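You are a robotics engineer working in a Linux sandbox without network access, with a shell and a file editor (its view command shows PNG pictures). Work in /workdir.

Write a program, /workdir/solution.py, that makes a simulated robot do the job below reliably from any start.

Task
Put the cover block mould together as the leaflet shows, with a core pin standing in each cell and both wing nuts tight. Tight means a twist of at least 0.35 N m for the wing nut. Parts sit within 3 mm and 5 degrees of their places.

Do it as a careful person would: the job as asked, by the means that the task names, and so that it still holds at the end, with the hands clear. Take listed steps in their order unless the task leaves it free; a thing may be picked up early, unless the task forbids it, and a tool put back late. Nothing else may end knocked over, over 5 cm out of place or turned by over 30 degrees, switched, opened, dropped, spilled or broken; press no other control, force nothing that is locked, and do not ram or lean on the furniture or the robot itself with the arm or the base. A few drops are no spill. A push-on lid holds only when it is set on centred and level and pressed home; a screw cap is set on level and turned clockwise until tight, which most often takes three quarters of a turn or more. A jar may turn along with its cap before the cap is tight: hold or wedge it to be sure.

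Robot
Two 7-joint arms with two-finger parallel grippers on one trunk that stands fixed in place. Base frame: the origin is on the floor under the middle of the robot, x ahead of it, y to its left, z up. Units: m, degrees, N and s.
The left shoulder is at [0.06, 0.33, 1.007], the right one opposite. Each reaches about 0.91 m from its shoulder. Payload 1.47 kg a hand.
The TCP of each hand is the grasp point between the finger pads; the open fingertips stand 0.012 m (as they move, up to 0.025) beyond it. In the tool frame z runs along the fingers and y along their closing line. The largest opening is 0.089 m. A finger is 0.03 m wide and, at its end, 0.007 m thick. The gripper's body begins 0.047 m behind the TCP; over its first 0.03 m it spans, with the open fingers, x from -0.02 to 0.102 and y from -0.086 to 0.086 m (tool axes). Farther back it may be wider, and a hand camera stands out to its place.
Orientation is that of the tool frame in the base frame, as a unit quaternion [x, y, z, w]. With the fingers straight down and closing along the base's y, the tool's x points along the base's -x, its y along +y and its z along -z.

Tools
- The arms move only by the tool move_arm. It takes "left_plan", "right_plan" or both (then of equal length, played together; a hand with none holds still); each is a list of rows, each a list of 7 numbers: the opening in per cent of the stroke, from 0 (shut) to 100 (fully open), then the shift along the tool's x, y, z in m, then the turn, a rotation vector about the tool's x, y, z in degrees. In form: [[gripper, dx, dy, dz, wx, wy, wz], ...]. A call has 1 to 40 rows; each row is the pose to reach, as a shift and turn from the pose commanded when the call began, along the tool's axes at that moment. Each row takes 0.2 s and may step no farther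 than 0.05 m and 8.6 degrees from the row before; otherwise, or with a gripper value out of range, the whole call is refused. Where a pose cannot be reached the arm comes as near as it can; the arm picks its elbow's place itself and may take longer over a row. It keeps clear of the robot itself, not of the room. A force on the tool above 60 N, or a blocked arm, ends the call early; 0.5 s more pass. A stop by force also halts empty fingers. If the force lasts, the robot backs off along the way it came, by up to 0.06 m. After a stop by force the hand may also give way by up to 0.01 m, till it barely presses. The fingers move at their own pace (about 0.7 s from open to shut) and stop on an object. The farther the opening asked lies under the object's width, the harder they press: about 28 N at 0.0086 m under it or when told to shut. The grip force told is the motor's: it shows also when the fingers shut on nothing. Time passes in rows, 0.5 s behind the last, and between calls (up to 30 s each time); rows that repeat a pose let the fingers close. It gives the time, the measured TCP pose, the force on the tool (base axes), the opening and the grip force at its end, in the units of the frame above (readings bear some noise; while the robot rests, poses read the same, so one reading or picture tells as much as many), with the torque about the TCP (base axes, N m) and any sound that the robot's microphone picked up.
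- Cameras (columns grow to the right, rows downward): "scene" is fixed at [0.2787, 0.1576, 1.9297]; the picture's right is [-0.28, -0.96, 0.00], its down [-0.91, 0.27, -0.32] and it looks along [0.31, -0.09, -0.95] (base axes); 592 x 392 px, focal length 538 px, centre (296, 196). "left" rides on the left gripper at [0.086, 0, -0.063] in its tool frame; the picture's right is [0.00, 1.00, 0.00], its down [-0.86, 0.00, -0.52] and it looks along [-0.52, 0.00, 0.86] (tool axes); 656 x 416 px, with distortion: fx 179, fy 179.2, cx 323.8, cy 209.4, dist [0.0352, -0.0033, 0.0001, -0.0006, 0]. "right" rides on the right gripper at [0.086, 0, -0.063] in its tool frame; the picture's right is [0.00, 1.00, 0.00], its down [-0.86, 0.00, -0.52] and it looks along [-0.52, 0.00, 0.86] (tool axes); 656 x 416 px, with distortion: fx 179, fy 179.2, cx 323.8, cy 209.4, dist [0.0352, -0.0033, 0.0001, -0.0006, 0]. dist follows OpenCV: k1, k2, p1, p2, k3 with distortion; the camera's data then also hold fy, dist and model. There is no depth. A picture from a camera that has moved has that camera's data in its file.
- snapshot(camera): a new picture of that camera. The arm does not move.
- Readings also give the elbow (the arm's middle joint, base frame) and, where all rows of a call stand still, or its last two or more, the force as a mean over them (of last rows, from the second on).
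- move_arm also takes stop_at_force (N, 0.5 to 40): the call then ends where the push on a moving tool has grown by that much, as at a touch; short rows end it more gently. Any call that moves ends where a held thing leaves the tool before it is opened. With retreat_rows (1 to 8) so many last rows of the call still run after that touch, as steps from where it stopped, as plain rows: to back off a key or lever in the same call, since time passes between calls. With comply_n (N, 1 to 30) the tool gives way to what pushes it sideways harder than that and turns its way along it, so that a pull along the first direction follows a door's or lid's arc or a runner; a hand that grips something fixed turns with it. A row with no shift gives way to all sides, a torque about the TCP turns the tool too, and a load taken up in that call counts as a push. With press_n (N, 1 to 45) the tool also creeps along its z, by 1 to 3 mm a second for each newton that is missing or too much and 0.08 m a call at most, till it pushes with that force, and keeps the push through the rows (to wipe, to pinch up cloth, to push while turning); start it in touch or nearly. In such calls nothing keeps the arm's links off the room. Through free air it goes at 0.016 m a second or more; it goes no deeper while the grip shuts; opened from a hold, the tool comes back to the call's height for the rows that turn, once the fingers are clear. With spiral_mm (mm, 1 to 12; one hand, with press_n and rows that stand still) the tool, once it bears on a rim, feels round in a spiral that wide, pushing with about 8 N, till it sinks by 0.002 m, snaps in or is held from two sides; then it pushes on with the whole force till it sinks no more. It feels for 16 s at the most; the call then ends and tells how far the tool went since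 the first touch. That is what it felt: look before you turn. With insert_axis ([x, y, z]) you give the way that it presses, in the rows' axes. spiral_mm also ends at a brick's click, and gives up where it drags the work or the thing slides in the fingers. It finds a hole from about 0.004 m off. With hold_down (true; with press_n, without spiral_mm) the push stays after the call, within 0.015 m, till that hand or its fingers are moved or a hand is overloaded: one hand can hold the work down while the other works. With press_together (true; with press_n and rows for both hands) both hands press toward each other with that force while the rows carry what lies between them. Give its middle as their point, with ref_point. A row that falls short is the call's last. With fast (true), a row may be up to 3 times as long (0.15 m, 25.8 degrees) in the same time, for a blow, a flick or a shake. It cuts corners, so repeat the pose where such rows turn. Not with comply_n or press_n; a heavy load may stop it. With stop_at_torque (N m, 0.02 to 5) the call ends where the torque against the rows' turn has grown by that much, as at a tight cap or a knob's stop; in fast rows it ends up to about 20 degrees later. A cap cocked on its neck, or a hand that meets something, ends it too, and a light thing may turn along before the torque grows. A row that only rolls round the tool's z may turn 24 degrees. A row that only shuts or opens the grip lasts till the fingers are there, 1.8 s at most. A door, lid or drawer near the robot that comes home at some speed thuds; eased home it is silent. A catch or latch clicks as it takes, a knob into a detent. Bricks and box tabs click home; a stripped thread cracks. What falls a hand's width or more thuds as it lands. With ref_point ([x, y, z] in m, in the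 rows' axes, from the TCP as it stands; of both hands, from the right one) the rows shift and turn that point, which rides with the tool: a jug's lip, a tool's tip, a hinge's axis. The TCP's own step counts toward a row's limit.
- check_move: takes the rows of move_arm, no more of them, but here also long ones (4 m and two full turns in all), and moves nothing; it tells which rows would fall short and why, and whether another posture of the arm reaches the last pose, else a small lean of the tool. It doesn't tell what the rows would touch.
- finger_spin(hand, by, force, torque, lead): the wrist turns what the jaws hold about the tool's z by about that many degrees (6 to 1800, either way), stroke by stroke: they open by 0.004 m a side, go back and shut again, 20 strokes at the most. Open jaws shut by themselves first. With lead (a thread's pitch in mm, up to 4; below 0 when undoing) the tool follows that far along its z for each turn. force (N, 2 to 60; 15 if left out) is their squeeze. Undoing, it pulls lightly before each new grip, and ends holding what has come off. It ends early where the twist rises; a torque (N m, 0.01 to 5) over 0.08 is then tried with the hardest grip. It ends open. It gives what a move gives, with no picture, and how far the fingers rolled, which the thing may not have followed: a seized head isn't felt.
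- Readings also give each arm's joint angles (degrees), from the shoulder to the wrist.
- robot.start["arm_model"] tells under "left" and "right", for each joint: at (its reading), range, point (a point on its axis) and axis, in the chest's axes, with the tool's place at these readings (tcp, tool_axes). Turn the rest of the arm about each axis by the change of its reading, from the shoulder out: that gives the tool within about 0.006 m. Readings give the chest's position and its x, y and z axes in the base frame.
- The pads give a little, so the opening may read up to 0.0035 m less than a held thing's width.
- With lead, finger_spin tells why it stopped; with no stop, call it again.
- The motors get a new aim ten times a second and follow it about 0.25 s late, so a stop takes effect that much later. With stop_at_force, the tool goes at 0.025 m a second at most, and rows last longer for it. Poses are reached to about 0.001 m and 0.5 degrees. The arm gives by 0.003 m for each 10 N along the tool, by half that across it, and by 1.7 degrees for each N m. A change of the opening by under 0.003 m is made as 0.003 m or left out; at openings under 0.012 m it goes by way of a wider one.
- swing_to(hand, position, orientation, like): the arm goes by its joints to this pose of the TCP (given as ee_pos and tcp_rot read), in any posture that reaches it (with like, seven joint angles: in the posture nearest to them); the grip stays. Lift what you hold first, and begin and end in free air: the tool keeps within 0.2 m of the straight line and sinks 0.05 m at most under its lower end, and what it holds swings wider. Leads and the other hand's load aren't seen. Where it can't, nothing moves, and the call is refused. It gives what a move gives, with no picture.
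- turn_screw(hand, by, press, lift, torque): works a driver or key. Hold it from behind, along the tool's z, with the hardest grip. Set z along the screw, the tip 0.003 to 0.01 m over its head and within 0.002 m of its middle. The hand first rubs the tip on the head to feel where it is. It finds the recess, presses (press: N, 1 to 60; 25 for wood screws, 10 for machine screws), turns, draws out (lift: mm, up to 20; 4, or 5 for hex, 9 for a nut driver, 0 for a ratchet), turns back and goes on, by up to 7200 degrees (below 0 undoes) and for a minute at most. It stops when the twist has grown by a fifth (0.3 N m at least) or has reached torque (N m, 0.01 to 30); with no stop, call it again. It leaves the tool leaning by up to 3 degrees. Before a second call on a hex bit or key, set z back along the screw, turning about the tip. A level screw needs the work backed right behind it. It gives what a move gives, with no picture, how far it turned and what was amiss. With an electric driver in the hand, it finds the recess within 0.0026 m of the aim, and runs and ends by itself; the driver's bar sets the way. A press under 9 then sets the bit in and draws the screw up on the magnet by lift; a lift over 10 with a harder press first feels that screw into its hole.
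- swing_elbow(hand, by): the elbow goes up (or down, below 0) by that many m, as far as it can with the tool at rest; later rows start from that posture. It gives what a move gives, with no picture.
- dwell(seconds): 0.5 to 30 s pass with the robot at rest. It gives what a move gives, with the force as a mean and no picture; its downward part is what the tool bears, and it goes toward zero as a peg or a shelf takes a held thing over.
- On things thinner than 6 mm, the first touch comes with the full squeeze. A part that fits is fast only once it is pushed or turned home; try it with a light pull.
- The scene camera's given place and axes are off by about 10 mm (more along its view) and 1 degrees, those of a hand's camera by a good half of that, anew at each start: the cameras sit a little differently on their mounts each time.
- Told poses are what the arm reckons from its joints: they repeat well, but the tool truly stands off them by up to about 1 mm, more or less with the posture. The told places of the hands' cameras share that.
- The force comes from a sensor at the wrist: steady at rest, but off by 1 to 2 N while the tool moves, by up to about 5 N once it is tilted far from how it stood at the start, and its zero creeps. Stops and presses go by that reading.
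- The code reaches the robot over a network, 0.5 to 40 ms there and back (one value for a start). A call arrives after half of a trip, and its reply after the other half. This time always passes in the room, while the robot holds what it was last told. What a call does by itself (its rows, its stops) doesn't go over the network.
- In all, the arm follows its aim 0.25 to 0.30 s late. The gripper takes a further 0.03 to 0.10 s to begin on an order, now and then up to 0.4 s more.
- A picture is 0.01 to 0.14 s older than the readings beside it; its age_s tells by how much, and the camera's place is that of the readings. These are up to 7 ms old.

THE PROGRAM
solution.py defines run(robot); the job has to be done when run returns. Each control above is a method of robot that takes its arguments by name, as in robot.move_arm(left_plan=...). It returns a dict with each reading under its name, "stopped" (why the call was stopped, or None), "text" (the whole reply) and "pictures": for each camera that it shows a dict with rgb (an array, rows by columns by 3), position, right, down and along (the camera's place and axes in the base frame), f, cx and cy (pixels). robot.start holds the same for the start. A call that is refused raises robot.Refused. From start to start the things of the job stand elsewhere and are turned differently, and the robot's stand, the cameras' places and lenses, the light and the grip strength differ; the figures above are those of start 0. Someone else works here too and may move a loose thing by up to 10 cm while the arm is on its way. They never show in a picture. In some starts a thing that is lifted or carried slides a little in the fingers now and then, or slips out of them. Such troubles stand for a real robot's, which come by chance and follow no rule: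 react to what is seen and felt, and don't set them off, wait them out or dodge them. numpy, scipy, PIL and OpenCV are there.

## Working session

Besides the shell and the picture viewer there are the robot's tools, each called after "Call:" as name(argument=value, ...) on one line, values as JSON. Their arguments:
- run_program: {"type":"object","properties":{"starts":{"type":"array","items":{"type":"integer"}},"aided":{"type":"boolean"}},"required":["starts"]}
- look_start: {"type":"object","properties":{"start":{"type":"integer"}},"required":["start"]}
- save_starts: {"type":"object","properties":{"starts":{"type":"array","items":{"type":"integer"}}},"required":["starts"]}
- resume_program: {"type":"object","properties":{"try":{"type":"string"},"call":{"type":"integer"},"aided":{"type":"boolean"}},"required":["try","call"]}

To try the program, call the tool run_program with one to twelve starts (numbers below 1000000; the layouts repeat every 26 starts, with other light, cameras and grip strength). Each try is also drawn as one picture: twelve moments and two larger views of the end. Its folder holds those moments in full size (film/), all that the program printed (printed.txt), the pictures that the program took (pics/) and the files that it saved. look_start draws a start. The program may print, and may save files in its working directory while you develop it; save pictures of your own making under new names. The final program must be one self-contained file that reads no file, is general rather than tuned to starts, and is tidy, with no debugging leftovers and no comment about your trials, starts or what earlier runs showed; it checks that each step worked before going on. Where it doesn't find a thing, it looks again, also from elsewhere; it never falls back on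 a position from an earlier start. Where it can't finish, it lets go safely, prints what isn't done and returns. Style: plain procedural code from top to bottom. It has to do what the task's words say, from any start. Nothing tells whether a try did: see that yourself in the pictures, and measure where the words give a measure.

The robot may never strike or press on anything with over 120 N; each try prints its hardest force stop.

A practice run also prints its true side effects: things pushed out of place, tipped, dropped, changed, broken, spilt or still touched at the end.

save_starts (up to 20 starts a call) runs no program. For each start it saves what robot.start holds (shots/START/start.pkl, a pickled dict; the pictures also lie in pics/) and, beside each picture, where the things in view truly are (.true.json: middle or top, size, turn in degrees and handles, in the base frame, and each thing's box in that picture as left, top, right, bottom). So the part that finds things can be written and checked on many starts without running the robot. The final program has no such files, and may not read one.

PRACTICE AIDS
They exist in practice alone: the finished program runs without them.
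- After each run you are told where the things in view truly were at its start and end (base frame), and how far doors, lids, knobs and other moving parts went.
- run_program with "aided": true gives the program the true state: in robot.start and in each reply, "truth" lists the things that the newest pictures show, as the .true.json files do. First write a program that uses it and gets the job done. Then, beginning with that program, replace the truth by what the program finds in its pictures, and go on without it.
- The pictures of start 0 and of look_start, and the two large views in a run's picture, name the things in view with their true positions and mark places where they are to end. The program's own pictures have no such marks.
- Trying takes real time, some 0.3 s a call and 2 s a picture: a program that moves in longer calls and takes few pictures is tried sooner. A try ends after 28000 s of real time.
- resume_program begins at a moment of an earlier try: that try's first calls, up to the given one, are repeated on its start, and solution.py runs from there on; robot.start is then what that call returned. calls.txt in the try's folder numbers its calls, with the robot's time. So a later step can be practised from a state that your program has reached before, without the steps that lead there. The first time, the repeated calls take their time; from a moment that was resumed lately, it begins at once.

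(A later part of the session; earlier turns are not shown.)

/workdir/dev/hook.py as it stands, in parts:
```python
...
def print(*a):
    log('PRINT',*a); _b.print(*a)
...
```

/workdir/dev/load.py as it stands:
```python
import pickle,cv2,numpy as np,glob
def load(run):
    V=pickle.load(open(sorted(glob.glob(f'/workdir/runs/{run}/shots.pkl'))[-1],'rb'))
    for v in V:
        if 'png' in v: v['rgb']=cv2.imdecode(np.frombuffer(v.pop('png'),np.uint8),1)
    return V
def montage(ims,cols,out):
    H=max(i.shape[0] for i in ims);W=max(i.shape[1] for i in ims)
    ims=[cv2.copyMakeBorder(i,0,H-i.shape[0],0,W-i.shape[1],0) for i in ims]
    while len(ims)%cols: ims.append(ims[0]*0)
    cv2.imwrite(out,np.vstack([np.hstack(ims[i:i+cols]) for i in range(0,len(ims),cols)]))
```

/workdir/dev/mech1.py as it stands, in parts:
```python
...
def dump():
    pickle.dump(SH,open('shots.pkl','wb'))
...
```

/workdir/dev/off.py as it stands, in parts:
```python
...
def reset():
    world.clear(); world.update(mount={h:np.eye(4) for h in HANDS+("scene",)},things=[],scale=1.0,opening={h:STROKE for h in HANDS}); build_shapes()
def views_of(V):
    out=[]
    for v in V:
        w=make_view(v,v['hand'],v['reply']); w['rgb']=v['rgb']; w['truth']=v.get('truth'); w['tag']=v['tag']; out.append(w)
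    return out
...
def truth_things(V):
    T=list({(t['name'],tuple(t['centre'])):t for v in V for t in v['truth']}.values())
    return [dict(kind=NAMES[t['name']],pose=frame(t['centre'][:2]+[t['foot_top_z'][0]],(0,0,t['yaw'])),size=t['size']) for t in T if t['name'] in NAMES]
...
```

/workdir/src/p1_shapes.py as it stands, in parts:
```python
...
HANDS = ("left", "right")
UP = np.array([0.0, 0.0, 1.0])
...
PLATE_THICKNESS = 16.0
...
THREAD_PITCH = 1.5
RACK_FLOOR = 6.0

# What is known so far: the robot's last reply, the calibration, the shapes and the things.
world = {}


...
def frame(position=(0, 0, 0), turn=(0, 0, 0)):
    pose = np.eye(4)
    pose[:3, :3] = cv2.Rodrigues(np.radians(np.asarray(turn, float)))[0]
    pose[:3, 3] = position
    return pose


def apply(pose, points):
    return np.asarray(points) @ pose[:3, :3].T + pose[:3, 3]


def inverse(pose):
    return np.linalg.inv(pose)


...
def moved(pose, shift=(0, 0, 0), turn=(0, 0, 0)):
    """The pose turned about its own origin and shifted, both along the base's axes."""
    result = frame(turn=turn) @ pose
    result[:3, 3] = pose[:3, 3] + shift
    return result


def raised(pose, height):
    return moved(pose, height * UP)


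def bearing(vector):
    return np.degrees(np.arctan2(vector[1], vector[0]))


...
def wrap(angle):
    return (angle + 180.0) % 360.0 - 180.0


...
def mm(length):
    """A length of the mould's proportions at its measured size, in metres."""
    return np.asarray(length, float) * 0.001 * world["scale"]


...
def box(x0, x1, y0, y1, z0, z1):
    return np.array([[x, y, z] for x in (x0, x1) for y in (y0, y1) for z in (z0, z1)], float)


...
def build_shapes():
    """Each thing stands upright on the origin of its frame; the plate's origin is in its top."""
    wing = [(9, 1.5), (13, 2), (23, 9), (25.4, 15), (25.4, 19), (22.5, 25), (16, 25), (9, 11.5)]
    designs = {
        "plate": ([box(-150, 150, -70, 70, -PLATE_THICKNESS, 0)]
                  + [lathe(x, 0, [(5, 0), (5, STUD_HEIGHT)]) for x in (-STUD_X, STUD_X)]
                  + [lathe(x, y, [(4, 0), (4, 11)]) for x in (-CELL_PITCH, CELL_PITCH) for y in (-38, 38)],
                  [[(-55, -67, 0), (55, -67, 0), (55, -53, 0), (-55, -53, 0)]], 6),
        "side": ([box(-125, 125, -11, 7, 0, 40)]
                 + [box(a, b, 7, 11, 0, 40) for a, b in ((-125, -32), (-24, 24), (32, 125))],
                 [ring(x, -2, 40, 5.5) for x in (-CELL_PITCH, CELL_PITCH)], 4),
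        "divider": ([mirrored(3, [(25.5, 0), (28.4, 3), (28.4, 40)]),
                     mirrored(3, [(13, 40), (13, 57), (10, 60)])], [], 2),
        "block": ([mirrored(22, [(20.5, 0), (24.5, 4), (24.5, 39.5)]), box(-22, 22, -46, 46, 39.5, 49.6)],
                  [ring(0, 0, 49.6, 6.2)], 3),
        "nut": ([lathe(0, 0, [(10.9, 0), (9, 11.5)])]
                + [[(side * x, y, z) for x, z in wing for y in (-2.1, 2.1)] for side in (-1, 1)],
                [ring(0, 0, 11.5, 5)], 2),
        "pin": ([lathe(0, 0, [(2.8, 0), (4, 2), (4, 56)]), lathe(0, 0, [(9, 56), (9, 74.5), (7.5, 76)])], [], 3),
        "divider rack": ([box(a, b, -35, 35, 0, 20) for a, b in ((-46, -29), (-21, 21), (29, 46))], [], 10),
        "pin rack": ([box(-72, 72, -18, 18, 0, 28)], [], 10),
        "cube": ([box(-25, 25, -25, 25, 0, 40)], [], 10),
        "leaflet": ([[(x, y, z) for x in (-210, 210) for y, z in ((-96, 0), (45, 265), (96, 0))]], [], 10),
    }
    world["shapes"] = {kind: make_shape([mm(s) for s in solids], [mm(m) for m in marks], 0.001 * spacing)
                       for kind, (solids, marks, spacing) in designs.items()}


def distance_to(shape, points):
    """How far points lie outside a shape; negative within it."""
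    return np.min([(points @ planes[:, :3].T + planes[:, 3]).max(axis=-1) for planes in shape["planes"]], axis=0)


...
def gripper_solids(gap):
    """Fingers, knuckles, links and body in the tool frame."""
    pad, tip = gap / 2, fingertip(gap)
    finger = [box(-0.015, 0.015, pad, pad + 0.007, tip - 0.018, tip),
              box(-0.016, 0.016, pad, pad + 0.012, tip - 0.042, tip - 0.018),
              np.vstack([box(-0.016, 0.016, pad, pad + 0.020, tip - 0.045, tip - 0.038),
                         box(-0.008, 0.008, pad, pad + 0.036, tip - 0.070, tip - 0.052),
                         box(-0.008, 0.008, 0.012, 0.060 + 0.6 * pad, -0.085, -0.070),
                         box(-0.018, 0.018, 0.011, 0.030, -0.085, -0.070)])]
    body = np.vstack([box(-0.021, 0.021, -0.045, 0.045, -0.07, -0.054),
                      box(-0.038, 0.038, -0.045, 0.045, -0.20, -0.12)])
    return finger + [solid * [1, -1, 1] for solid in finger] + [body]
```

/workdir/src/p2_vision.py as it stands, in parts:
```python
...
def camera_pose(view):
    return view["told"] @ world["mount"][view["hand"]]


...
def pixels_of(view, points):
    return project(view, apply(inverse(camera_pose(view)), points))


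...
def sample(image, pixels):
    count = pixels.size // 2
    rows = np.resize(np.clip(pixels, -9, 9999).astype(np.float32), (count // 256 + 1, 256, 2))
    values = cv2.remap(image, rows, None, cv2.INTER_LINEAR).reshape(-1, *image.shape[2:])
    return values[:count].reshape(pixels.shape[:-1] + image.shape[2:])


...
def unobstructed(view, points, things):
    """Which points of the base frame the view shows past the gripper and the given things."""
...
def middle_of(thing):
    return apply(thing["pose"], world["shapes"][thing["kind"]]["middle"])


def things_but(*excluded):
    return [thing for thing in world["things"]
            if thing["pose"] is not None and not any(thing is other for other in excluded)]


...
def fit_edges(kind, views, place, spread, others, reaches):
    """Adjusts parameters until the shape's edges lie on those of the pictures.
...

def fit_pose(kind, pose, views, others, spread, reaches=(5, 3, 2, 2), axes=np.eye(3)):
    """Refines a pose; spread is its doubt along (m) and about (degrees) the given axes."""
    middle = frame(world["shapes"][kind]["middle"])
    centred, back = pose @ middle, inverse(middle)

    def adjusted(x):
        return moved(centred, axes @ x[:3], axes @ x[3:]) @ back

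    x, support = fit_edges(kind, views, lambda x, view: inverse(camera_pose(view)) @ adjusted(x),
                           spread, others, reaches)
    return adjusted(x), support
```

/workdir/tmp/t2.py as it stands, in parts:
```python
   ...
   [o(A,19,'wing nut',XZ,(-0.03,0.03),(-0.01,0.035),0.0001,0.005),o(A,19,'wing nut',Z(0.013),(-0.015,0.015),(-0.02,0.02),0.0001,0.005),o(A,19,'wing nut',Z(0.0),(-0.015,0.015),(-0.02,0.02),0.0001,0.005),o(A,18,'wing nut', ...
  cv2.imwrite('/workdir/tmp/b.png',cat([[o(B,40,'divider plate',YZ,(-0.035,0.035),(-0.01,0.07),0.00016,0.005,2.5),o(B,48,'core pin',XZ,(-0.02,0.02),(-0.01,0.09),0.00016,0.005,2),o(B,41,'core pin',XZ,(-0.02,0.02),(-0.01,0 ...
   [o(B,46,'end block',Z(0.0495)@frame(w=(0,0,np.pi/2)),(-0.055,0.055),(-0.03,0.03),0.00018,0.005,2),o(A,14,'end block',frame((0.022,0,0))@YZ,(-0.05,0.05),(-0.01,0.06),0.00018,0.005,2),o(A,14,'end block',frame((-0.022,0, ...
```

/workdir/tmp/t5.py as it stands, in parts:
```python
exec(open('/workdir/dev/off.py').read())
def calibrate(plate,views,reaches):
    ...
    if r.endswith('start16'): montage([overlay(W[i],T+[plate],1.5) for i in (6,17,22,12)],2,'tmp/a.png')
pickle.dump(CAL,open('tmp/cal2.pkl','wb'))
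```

View /workdir/tmp/a.png

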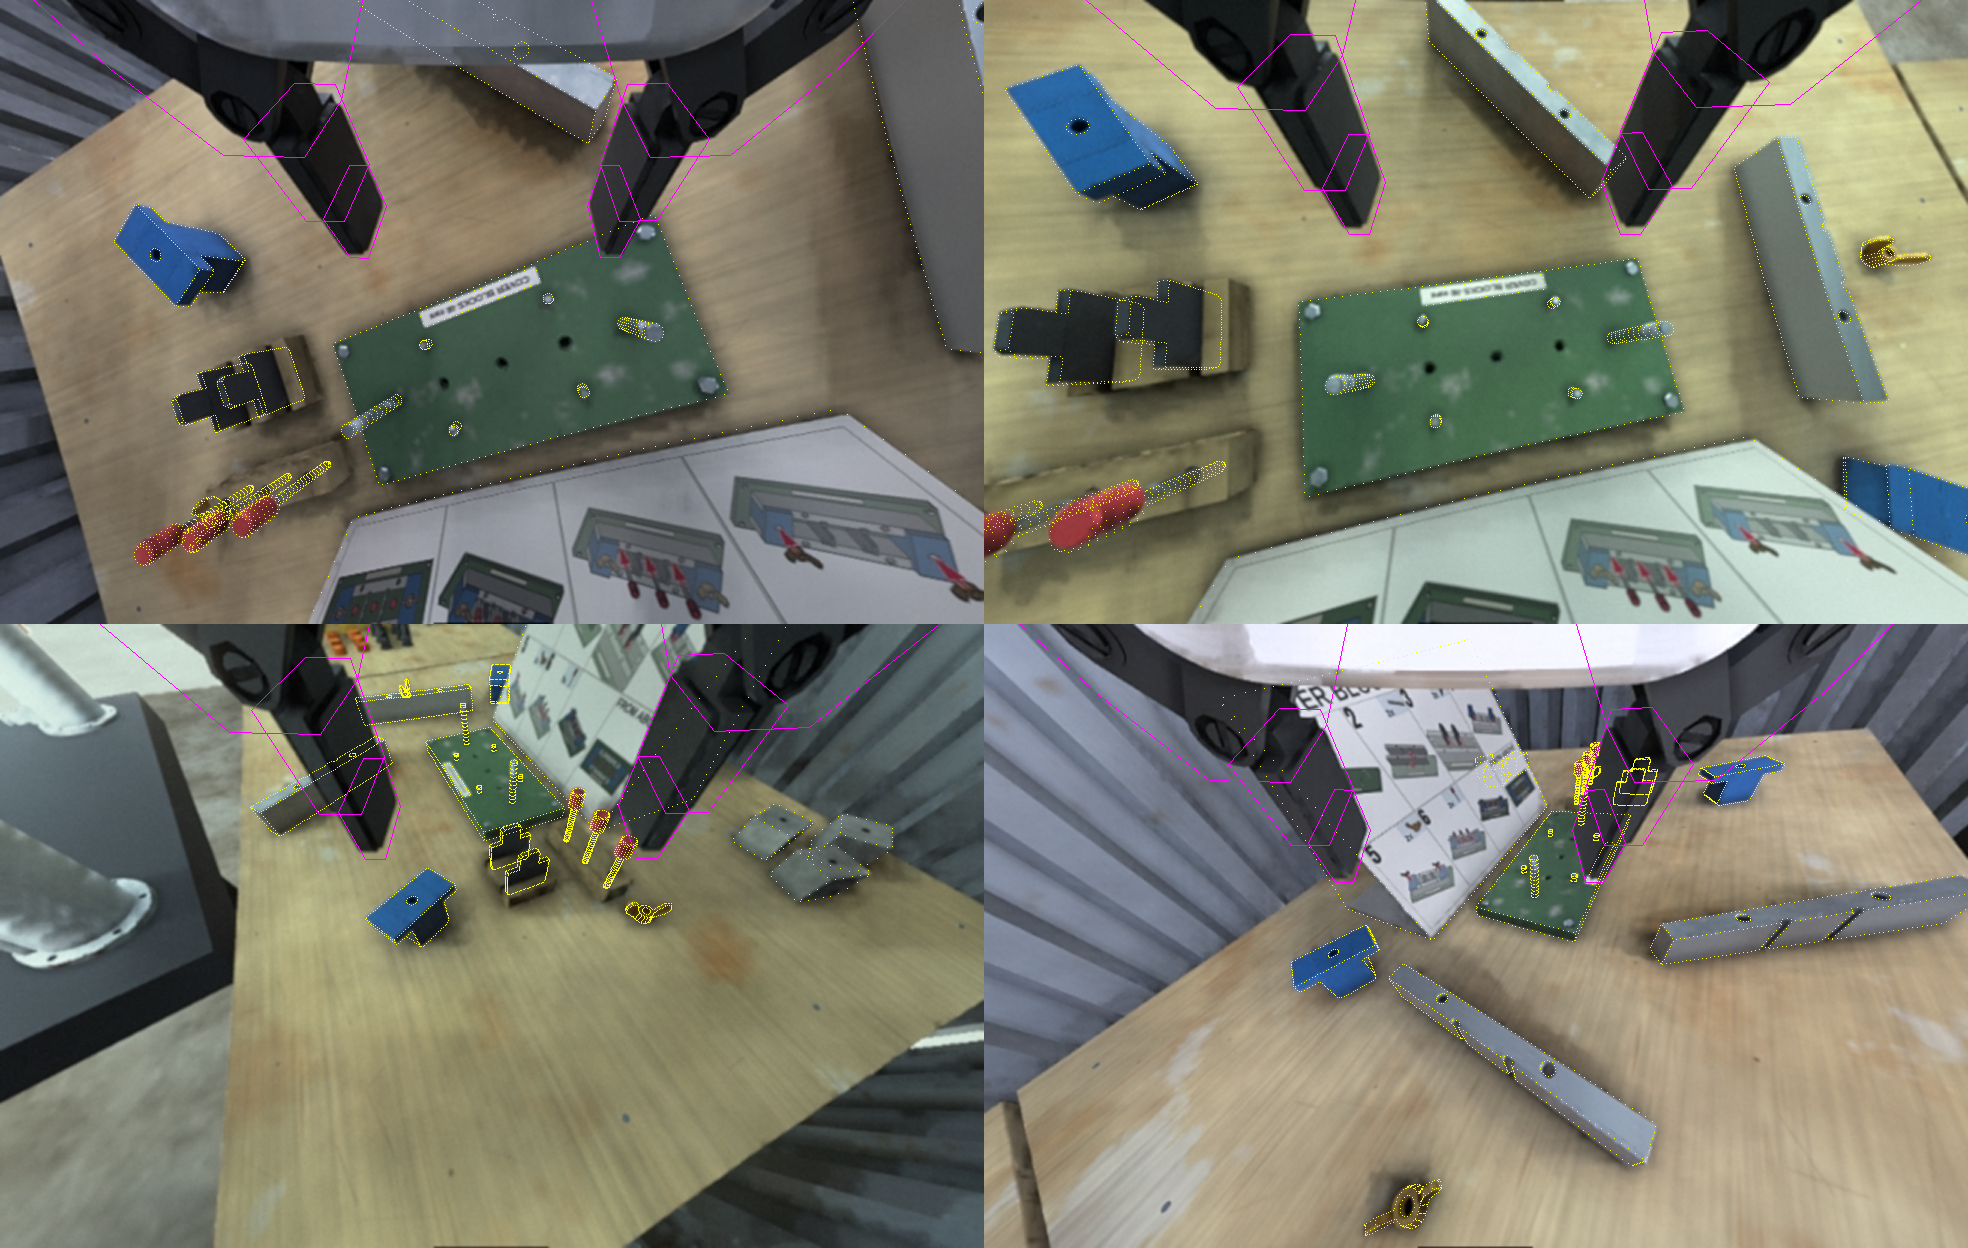

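```bash
cd /workdir && cat > tmp/t6.py <<'E'
exec(open('/workdir/dev/off.py').read())
CAL=pickle.load(open('tmp/cal2.pkl','rb')); rng=np.random.default_rng(0)
D=[]; ims=[]
for r,c in CAL.items():
    if r.endswith('20'): continue
    reset(); V=load(r); W=views_of(V); T=truth_things(V); world.update(mount=c['mount'],scale=c['scale']); build_shapes()
    plate=dict(kind='plate',pose=c['plate']); z0=c['plate'][2,3]-mm(16)
    for k in ('pin','divider'):
        P=[t for t in T if t['kind']==k]; B=P[0]['pose'].copy(); B[:3,3]=np.mean([p['pose'][:3,3] for p in P],0); B[2,3]=z0; T.append(dict(kind=k+' rack',pose=B))
    T.append(plate)
    for i,h in((5,'left'),(16,'right')):
        m=c['mount'][h][:3,3]*1000
        if m[2]<-7.5 or m[1]>5: ims.append(cv2.putText(cv2.resize(W[i]['rgb'][::-1,::-1,::-1],None,fx=.5,fy=.5),str(m.round()),(5,200),0,.5,(0,255,255)))
    for w in W[3:]:
        G=apply(c['plate'],np.c_[rng.uniform(-.55,.55,3000),rng.uniform(-.3,.3,3000),np.full(3000,-mm(16)+.0005)])
        eye=camera_pose(w)[:3,3]; G=G[np.linalg.norm(G-eye,axis=1)<.55]
        G=G[unobstructed(w,G,T)]; L=sample(w['log'],pixels_of(w,G)); ref=np.median(L,0)
        D+= [('table',r,L[:150]-ref)]
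        for t in T:
            sh=world['shapes'][t['kind']]
            if np.linalg.norm(middle_of(t)-eye)>.45: continue
            P=rng.uniform(sh['corners'].min(0),sh['corners'].max(0),(500,3)); P=P[distance_to(sh,P)<-.0018]
            if t['kind']=='pin': P=P[P[:,2]>mm(58)]
            P=apply(t['pose'],P[:80]); P=P[unobstructed(w,P,[o for o in T if o is not t])]
            if len(P): D.append((t['kind'],r,sample(w['log'],pixels_of(w,P))-ref))
            if t['kind']=='side':
                P=apply(t['pose'],mm(np.c_[rng.uniform(-120,120,80),rng.uniform(-7,7,80),np.full(80,40)])); P=P[unobstructed(w,P,[o for o in T if o is not t])]
                if len(P): D.append(('sidetop',r,sample(w['log'],pixels_of(w,P))-ref))
pickle.dump(D,open('tmp/col.pkl','wb'))
montage(ims,5,'tmp/b.png')
cols={'table':(150,150,150),'pin rack':(0,90,150),'divider rack':(0,90,150),'nut':(0,220,255),'side':(255,255,0),'sidetop':(255,255,255),'divider':(255,0,255),'block':(255,80,0),'pin':(0,0,255),'plate':(0,200,0),'leaflet':(150,255,150)}
A=np.zeros((700,1400,3),np.uint8); pts=[]
for k,col in cols.items():
    X=np.vstack([d[2] for d in D if d[0]==k]); F=np.c_[X.mean(1),X[:,0]-X[:,1],X[:,1]-X[:,2]]
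    print(k,len(X),[np.percentile(F[:,j],[1,10,50,90,99]).round(2).tolist() for j in range(3)])
    pts+=[(f,col) for f in F[rng.choice(len(F),12000 if k=='table' else 2500)]]
for i in rng.permutation(len(pts)):
    f,col=pts[i]; cv2.circle(A,(int(350+f[2]*250),int(400-f[1]*230)),1,col,-1); cv2.circle(A,(int(1050+(f[2]+f[1])*230),int(250-f[0]*200)),1,col,-1)
cv2.imwrite('tmp/a.png',A)
E
python3 tmp/t6.py
```

```text
table 46200 [[-0.85, -0.32, -0.0, 0.15, 0.27], [-0.13, -0.03, -0.01, 0.03, 0.09], [-0.14, -0.03, -0.0, 0.03, 0.07]]
pin rack 9450 [[-0.74, -0.43, -0.18, 0.07, 0.21], [-0.05, -0.02, 0.03, 0.09, 0.22], [-0.1, -0.06, 0.05, 0.18, 0.24]]
divider rack 6108 [[-1.59, -0.75, -0.32, -0.02, 0.18], [-0.05, -0.02, 0.04, 0.11, 0.18], [-0.1, -0.06, 0.07, 0.21, 0.32]]
nut 7502 [[-2.24, -1.31, -0.79, -0.24, 0.23], [0.0, 0.07, 0.16, 0.27, 0.37], [0.15, 0.35, 0.61, 1.02, 1.44]]
side 22481 [[-0.85, -0.6, -0.2, 0.23, 0.56], [-0.27, -0.21, -0.13, -0.04, 0.01], [-0.35, -0.28, -0.16, -0.06, 0.07]]
sidetop 21567 [[-0.88, -0.24, 0.06, 0.4, 0.62], [-0.29, -0.23, -0.18, -0.14, -0.11], [-0.36, -0.34, -0.23, -0.14, -0.1]]
divider 21497 [[-1.91, -1.44, -1.03, -0.61, -0.22], [-0.26, -0.2, -0.12, 0.01, 0.1], [-0.39, -0.33, -0.21, -0.02, 0.17]]
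block 14245 [[-1.49, -0.92, -0.39, -0.15, 0.07], [-0.98, -0.79, -0.58, -0.36, -0.13], [-0.94, -0.82, -0.68, -0.53, -0.29]]
pin 20991 [[-1.38, -0.91, -0.5, -0.24, -0.07], [0.46, 0.71, 0.88, 1.07, 1.16], [-0.71, -0.42, -0.12, 0.21, 0.5]]
plate 17066 [[-0.91, -0.67, -0.46, -0.2, 0.44], [-0.61, -0.54, -0.39, -0.26, -0.11], [-0.29, -0.15, -0.04, 0.15, 0.23]]
leaflet 6558 [[-0.83, -0.35, 0.32, 0.55, 0.66], [-0.37, -0.23, -0.13, -0.08, 0.04], [-0.45, -0.28, -0.18, -0.06, 0.01]]
```

View /workdir/tmp/a.png

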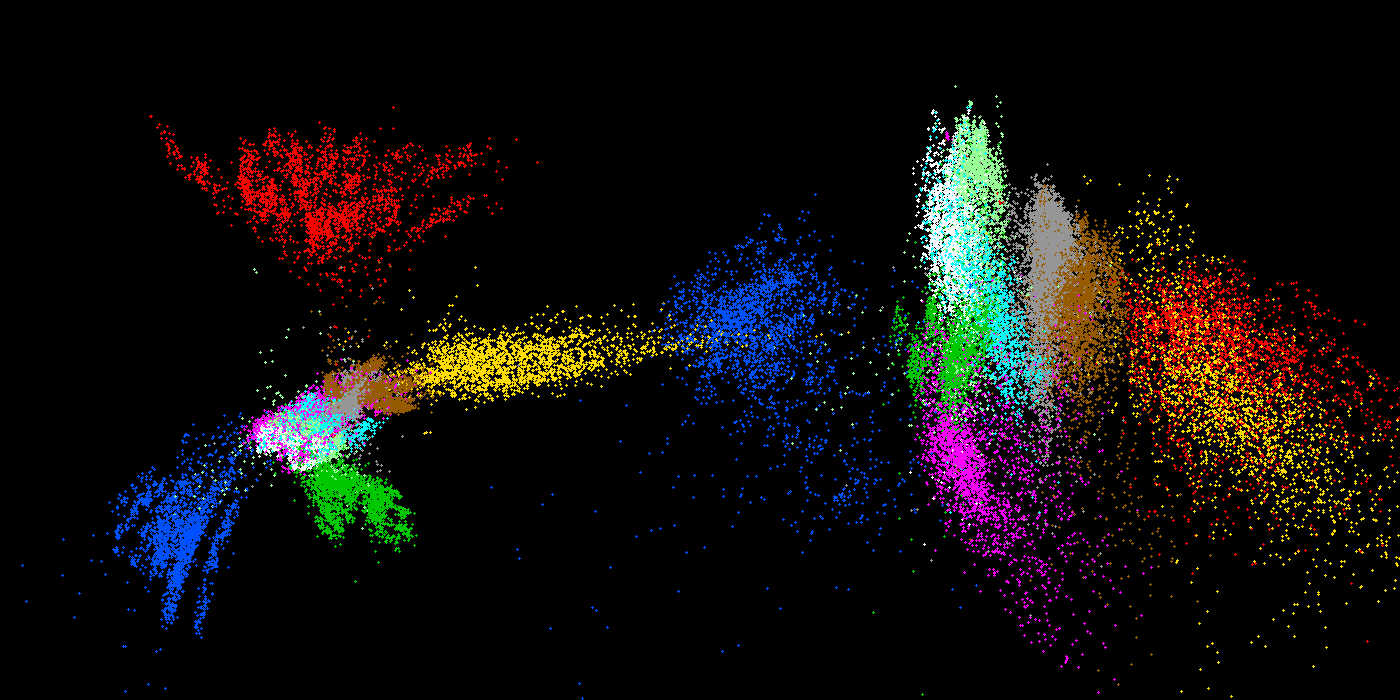

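View /workdir/tmp/b.png

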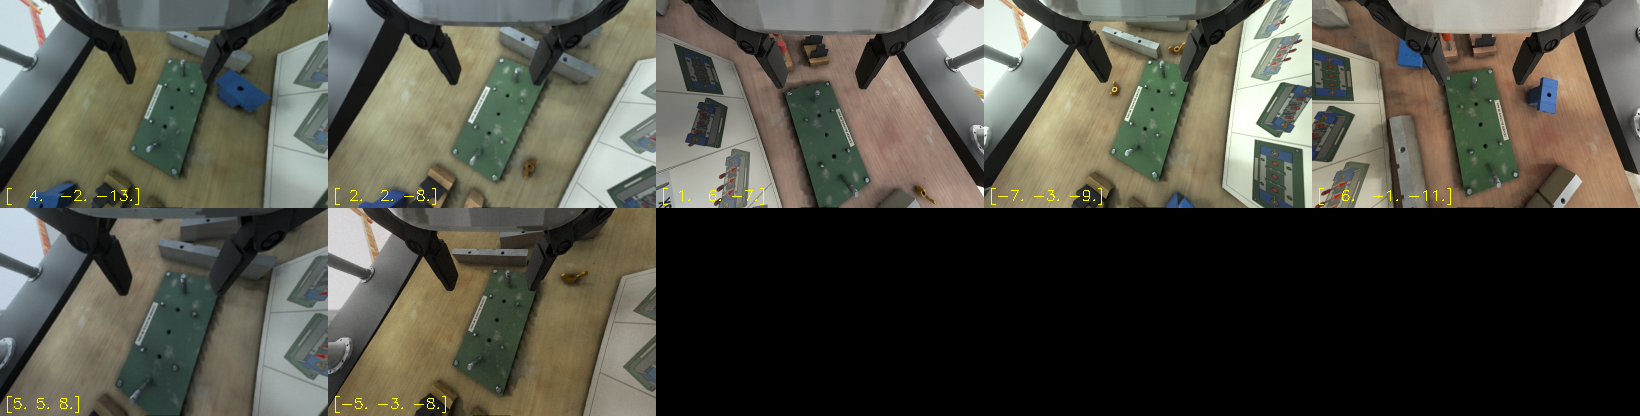

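```bash
cd /workdir && python3 - <<'E'
s=open('src/p1_shapes.py').read()
s=s.replace("box(-0.021, 0.021, -0.045, 0.045, -0.07, -0.054)","box(-0.022, 0.022, -0.045, 0.045, -0.07, -0.047)")
s=s.replace('''        "plate": ([box(-150, 150, -70, 70, -PLATE_THICKNESS, 0)]
                  + [lathe''','''        "slab": ([slab], [], 8),
        "plate": ([slab] + [lathe''').replace('''    designs = {''','''    slab = box(-150, 150, -70, 70, -PLATE_THICKNESS, 0)
    designs = {''')
s=s.replace("RACK_FLOOR = 6.0\n","""RACK_FLOOR = 6.0

# Half the length and width of the bench top round the plate.
BENCH = np.array([0.60, 0.36])
""")
open('src/p1_shapes.py','w').write(s)
s=open('src/p2_vision.py').read()
a=s.index("def fit_pose")
s=s[:a]+'''def fit_pose(kind, pose, views, others, shift, turn, growth=0.0, reaches=(5, 3, 2, 2), axes=np.eye(3)):
    """Refines a pose, given its doubt along (m) and about (degrees) the axes, and in size."""
    middle = frame(world["shapes"][kind]["middle"])
    centred, back = pose @ middle, inverse(middle)

    def adjusted(x):
        return moved(centred, axes @ x[:3], axes @ x[3:6]) @ enlarged(x[6]) @ back

    x, support = fit_edges(kind, views, lambda x, view: inverse(camera_pose(view)) @ adjusted(x),
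                           [*shift, *turn, growth], others, reaches)
    return adjusted(x), support


def calibrate(kind, views, reaches):
    """Fits the plate's pose and size together with how the hand cameras sit on their mounts."""
    plate = world["plate"]

    def mount(x, hand):
        return world["mount"][hand] @ frame(*x[5:].reshape(2, 2, 3)[HANDS.index(hand)])

    def place(x, view):
        return inverse(view["told"] @ mount(x, view["hand"])) @ moved(plate["pose"], x[:3], x[3] * UP) @ enlarged(x[4])

    spread = [0.02, 0.02, 0.02, 4.0, 0.06] + 2 * [0.005, 0.005, 0.005, 0.6, 0.6, 0.6]
    x, support = fit_edges(kind, views, place, spread, things_but(plate), reaches)
    world["mount"].update({hand: mount(x, hand) for hand in HANDS})
    world["scale"] *= 1 + x[4]
    build_shapes()
    set_plate(moved(plate["pose"], x[:3], x[3] * UP))
    return support


def set_plate(pose):
    world["plate"]["pose"] = pose
    world["bench"] = raised(pose, -mm(PLATE_THICKNESS))


# ---------------------------------------------------------------- searching by colour

def grid(extent, cell, height=0.0):
    x, y = (cell * np.arange(-round(half / cell), round(half / cell) + 1) for half in extent)
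    return np.stack(np.broadcast_arrays(x, y[:, None], height), axis=-1)


def ramp(values, low, high):
    return np.clip((values - low) / (high - low), 0, 1)


def likeness(view, kind):
    """How much each pixel has the colour of the kind, judged against the bench's wood."""
    if "wood" not in view:
        points = apply(world["bench"], grid(0.9 * BENCH, 0.015, 0.001)).reshape(-1, 3)
        points = points[unobstructed(view, points, things_but())]
        points = points[np.argsort(np.linalg.norm(points - view["told"][:3, 3], axis=1))[:1200]]
        colours = sample(view["log"], pixels_of(view, points)) if len(points) > 30 else view["log"][100]
        warm = np.argsort(colours[:, 0] - colours[:, 2])[len(colours) // 3:]
        view["wood"] = np.median(colours[warm], axis=0)
    r, g, b = (view["log"] - view["wood"]).transpose(2, 0, 1)
    light = (r + g + b) / 3
    green = ramp(g - r + 0.6 * (g - b), 0.15, 0.27) * ramp(g - r, 0.1, 0.2) * ramp(g - b, -0.42, -0.3)
    blue = ramp(b - r, 0.6, 0.9) * ramp(b - g, 0.25, 0.4)
    red = ramp(r - g - 0.3 * (g - b), 0.25, 0.5)
    brass = ramp(g - b, 0.18, 0.45) * ramp(r - g, -0.1, 0.0) * (1 - red)
    plain = (1 - green) * (1 - blue)
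    grey = plain * ramp(b - r, 0.08, 0.26) * ramp(light, -1.1, -0.6)
    dark = plain * ramp(b - r, -0.15, 0.1) * ramp(-light, 0.4, 0.8)
    return {"slab": green, "block": blue, "pin": red, "nut": brass, "side": grey, "cube": grey,
            "divider": dark, "leaflet": grey * ramp(light, -0.15, 0.1)}[kind]


def plate_outline(view):
    """The view with nothing in it but the filled outline of its largest green patch."""
    mask = cv2.morphologyEx(np.uint8(likeness(view, "slab") > 0.5), cv2.MORPH_OPEN, np.ones((3, 3)))
    patches = cv2.findContours(mask, cv2.RETR_EXTERNAL, cv2.CHAIN_APPROX_SIMPLE)[0]
    filled = np.zeros_like(view["contrast"])
    if patches:
        cv2.fillConvexPoly(filled, cv2.convexHull(max(patches, key=cv2.contourArea)), (100, 0, 0))
    return dict(view, contrast=cv2.GaussianBlur(filled, (0, 0), 1.0))


def likeness_at(views, images, points, others):
    """What the views that show the points say of their colour; near and steep views count most."""
    flat = points.reshape(-1, 3)
    total, weights = np.zeros(len(flat)), np.full(len(flat), 0.05)
    for view, image in zip(views, images):
        seen = unobstructed(view, flat, others)
        rays = flat[seen] - view["told"][:3, 3]
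        weight = view["focal"][0] / 179 * np.abs(rays[:, 2]) / np.linalg.norm(rays, axis=1) ** 3
        total[seen] += weight * sample(image, pixels_of(view, flat[seen]))
        weights[seen] += weight
    return np.float32(total / weights).reshape(points.shape[:-1])


def search(kind, views, centre, extent, rests, others, cell=0.003):
    """Yields (score, pose), best first, of where the shape is full of its colour and has none round it.

    The rests are the ways in which it may stand on the centre's frame; all headings are tried.
    """
    shape = world["shapes"][kind]
    images = [likeness(view, kind) for view in views]
    places = grid(extent, cell)
    best, choice, poses = np.zeros(places.shape[:2]), np.zeros(places.shape[:2], int), []
    for rest in rests:
        corners = apply(rest, shape["corners"])
        radius = np.linalg.norm(corners[:, :2], axis=1).max()
        heights = corners[:, 2].min() + np.ptp(corners[:, 2]) * np.array([0.3, 0.8, 0.97])
        layers = [likeness_at(views, images, apply(centre, places + z * UP), others) for z in heights]
        window = np.array([grid([radius + 4 * cell] * 2, cell, z) for z in heights])
        for heading in np.linspace(0, 360, int(np.clip(2.5 * radius / cell, 24, 90)), endpoint=False):
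            pose = frame(turn=heading * UP) @ rest
            outside = distance_to(shape, apply(inverse(pose), window)) / cell
            inner, outer = ramp(-outside, -0.3, 0.1), (outside > 0.5) & (outside < 4)
            kernels = np.float32(inner / inner.sum() - outer / outer.sum())
            score = sum(cv2.filter2D(layer, -1, kernel, borderType=cv2.BORDER_REPLICATE)
                        for layer, kernel in zip(layers, kernels))
            choice[score > best] = len(poses)
            best = np.maximum(best, score)
            poses.append(pose)
    peaks = np.argwhere((best == cv2.dilate(best, np.ones((7, 7)))) & (best > 0.08))
    for row, column in sorted(peaks, key=lambda peak: -best[tuple(peak)])[:15]:
        yield best[row, column], centre @ frame(places[row, column]) @ poses[choice[row, column]]
'''
open('src/p2_vision.py','w').write(s)
s=open('src/p1_shapes.py').read()
s=s.replace('''def bearing(vector)''','''def enlarged(growth):
    return np.diag([1 + growth, 1 + growth, 1 + growth, 1])


def bearing(vector)''')
open('src/p1_shapes.py','w').write(s)
E
cat > tmp/t7.py <<'E'
exec(open('/workdir/dev/off.py').read())
CAL=pickle.load(open('tmp/cal2.pkl','rb'))
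for r in CAL:
    reset(); V=load(r); W=views_of(V); T=truth_things(V); sd=[t for t in T if t['kind']=='side'][0]
    world['plate']=dict(kind='plate',pose=None); world['things']=[world['plate']]; world['bench']=frame((0.65,0,0.74),(0,0,-90)); t=time.time()
    H=list(search('slab',W[:3],world['bench'],BENCH+.1,[frame((0,0,z)) for z in (-0.005,0.015,0.035)],[],0.008))
    sc,p=H[0]
    if p[1,0]>0: p=moved(p,turn=180*UP)
    set_plate(p); t1=time.time()-t
    C=W[3:9]+W[14:20]
    s1=calibrate('slab',[plate_outline(v) for v in C],(40,30,20,12,8,5,3)); p1=world['plate']['pose']; s2=calibrate('plate',C,(3,3,2,1.5)); p2=world['plate']['pose']; sc2=world['scale']
    H2=list(search('leaflet',W[:3]+C,world['bench']@frame((0,.2,0)),(.5,.4),[np.eye(4)],things_but(),0.012))
    L,sl=fit_pose('leaflet',H2[0][1],W[:2]+C,things_but(),(.03,.03,0),(0,0,5),.08,(20,14,10,6,4,3,2))
    LT=min([t for t in T if t['kind']=='leaflet'],key=lambda t:np.linalg.norm(t['pose']-p))
    s3=calibrate('plate',W[3:],(2,1.5)); p3=world['plate']['pose']
    print(r[4:],np.round([h[0] for h in H[:2]],2),((p-p3)[:3,3]*1000).round(),round(bearing(p[:3,0])-bearing(p3[:3,0]),1),np.round([s1,s2,s3],2),((p1-p3)[:3,3]*1000).round(1),((p2-p3)[:3,3]*1000).round(1),np.round(np.array([sc2,world['scale']])/(sd['size'][0]/.25),4),'dz',round((world['bench']-sd['pose'])[2,3]*1000,1),
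      'leaf',np.round([h[0] for h in H2[:2]],2),((H2[0][1]-LT['pose'])[:3,3]*1000).round(),round(wrap(bearing(H2[0][1][:3,0])-bearing(LT['pose'][:3,0]))),((L-LT['pose'])[:3,3]*1000).round(),round(sl,2),round(t1,1),round(time.time()-t,1))
    CAL[r]=dict(mount=world['mount'],scale=world['scale'],plate=p3)
pickle.dump(CAL,open('tmp/cal2.pkl','wb'))
E
python3 tmp/t7.py
```

```text
start0 [0.68] [ 18.  12. -17.] -4.0 [0.67 0.75 0.75] [ 1.5  0.  -0.9] [ 0.  -0.3 -0. ] [0.9941 1.0023] dz -0.9 leaf [0.36 0.32] [217. 520.  -1.] 13 [203. 461.  -2.] 0.43 1.0 2.1
start16 [0.69] [ 4. -2. -2.] -0.8 [0.76 0.82 0.82] [ 0.5 -0.9 -0.5] [-0.1 -0.1  0.1] [0.9969 0.9991] dz 0.2 leaf [0.32 0.31] [-2.  9.  0.] 1 [2. 1. 1.] 0.56 0.9 2.1
start20 [0.73 0.41] [-32.   1.  27.] -1.8 [0.55 0.84 0.83] [ 0.8 -0.1 -1. ] [-0.  -0.   0.1] [0.9964 1.0007] dz -0.0 leaf [0.31 0.26] [-21.  13.   0.] 2 [-26.   5.  13.] 0.31 1.0 2.1
start1 [0.8] [ 16.  13. -18.] -3.7 [0.7  0.82 0.83] [ 1.1  1.1 -2. ] [ 0.1  0.  -0. ] [0.9992 0.9983] dz -0.3 leaf [0.33 0.32] [-19.  -9.  -0.] 8 [-2. -2.  6.] 0.73 0.9 2.1
start10 [0.79 0.18] [-17.   4.  27.] -3.9 [0.59 0.79 0.8 ] [ 0.7  0.  -0.3] [-0.2 -0.   0.4] [0.9928 1.0019] dz 0.7 leaf [0.36 0.33] [-17.  -3.   1.] 5 [ 7.  0. -1.] 0.5 1.0 2.1
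start11 [0.71 0.12] [-15.  -1.   8.] -4.2 [0.78 0.82 0.81] [ 1.2  0.1 -1. ] [ 0.  -0.1  0. ] [0.9957 0.9998] dz 0.5 leaf [0.37 0.3 ] [ 8. -2.  1.] -5 [-5. -2. 11.] 0.47 0.9 2.1
start12 [0.7] [ 3. -9. -9.] -0.8 [0.72 0.75 0.75] [ 1.6  0.2 -1.6] [-0.1 -0.  -0.1] [0.997  1.0003] dz 0.8 leaf [0.35 0.32] [ 18. -18.   1.] -4 [ 3. -0. -1.] 0.56 0.9 2.0
start2 [0.81 0.08] [-7. -3. 10.] -1.4 [0.7 0.8 0.8] [ 1.2  1.6 -1.1] [0.1 0.1 0. ] [1.007  1.0032] dz 1.1 leaf [0.35 0.31] [10. -2.  1.] 4 [12. -2. -5.] 0.4 0.9 2.0
start3 [0.79 0.18] [-16.  -1.  11.] 1.7 [0.59 0.73 0.74] [ 0.4 -0.7 -1. ] [-0.5 -0.1  0.1] [0.9948 1.    ] dz 0.0 leaf [0.3  0.22] [-6. 13.  0.] 4 [ 2.  4. -0.] 0.55 0.9 2.1
start4 [0.71] [-10.   6.   2.] -1.0 [0.67 0.83 0.83] [0.9 0.3 0.3] [-0.  -0.1  0.1] [0.9986 1.0019] dz -0.8 leaf [0.37 0.36] [  22. -146.   -1.] -115 [  14. -140.    1.] 0.18 0.9 2.1
start5 [0.8] [ 6.  2. -1.] 1.5 [0.61 0.69 0.74] [ 1.6  0.4 -1.3] [0.4 0.1 0. ] [1.0012 1.001 ] dz 1.1 leaf [0.38 0.37] [ -4. 129.   1.] 115 [ -0. 139. -11.] 0.17 0.9 2.1
start6 [0.78 0.26] [-7.  2. 18.] -1.1 [0.65 0.81 0.81] [ 1.1  1.7 -1.7] [-0.2 -0.1  0.7] [1.0058 1.0007] dz -0.2 leaf [0.24 0.22] [-9.  5.  0.] 15 [-27.  -7.   7.] 0.29 0.9 2.1
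start7 [0.8  0.11] [ 7.  2. -9.] 0.4 [0.59 0.71 0.72] [ 1.1  0.1 -1.1] [-0.  0. -0.] [0.9917 1.0015] dz -0.8 leaf [0.32 0.27] [ 33. 156.  -1.] 100 [ 23. 151.   8.] 0.19 1.0 2.1
start8 [0.75] [-11.   1.  15.] 0.9 [0.62 0.73 0.73] [ 1.6 -0.1 -2.8] [-0.  -0.1  0.2] [0.9877 1.0002] dz -1.1 leaf [0.33 0.27] [-9. -6. -1.] 4 [-12.  -0.  12.] 0.31 1.0 2.2
start9 [0.59] [  8.  -2. -10.] -1.1 [0.64 0.82 0.82] [ 1.8 -0.1 -1.7] [ 0.  0. -0.] [1.0042 1.0021] dz 0.0 leaf [0.33 0.29] [19.  4. -0.] -177 [-5.  8.  6.] 0.59 1.0 2.1
```

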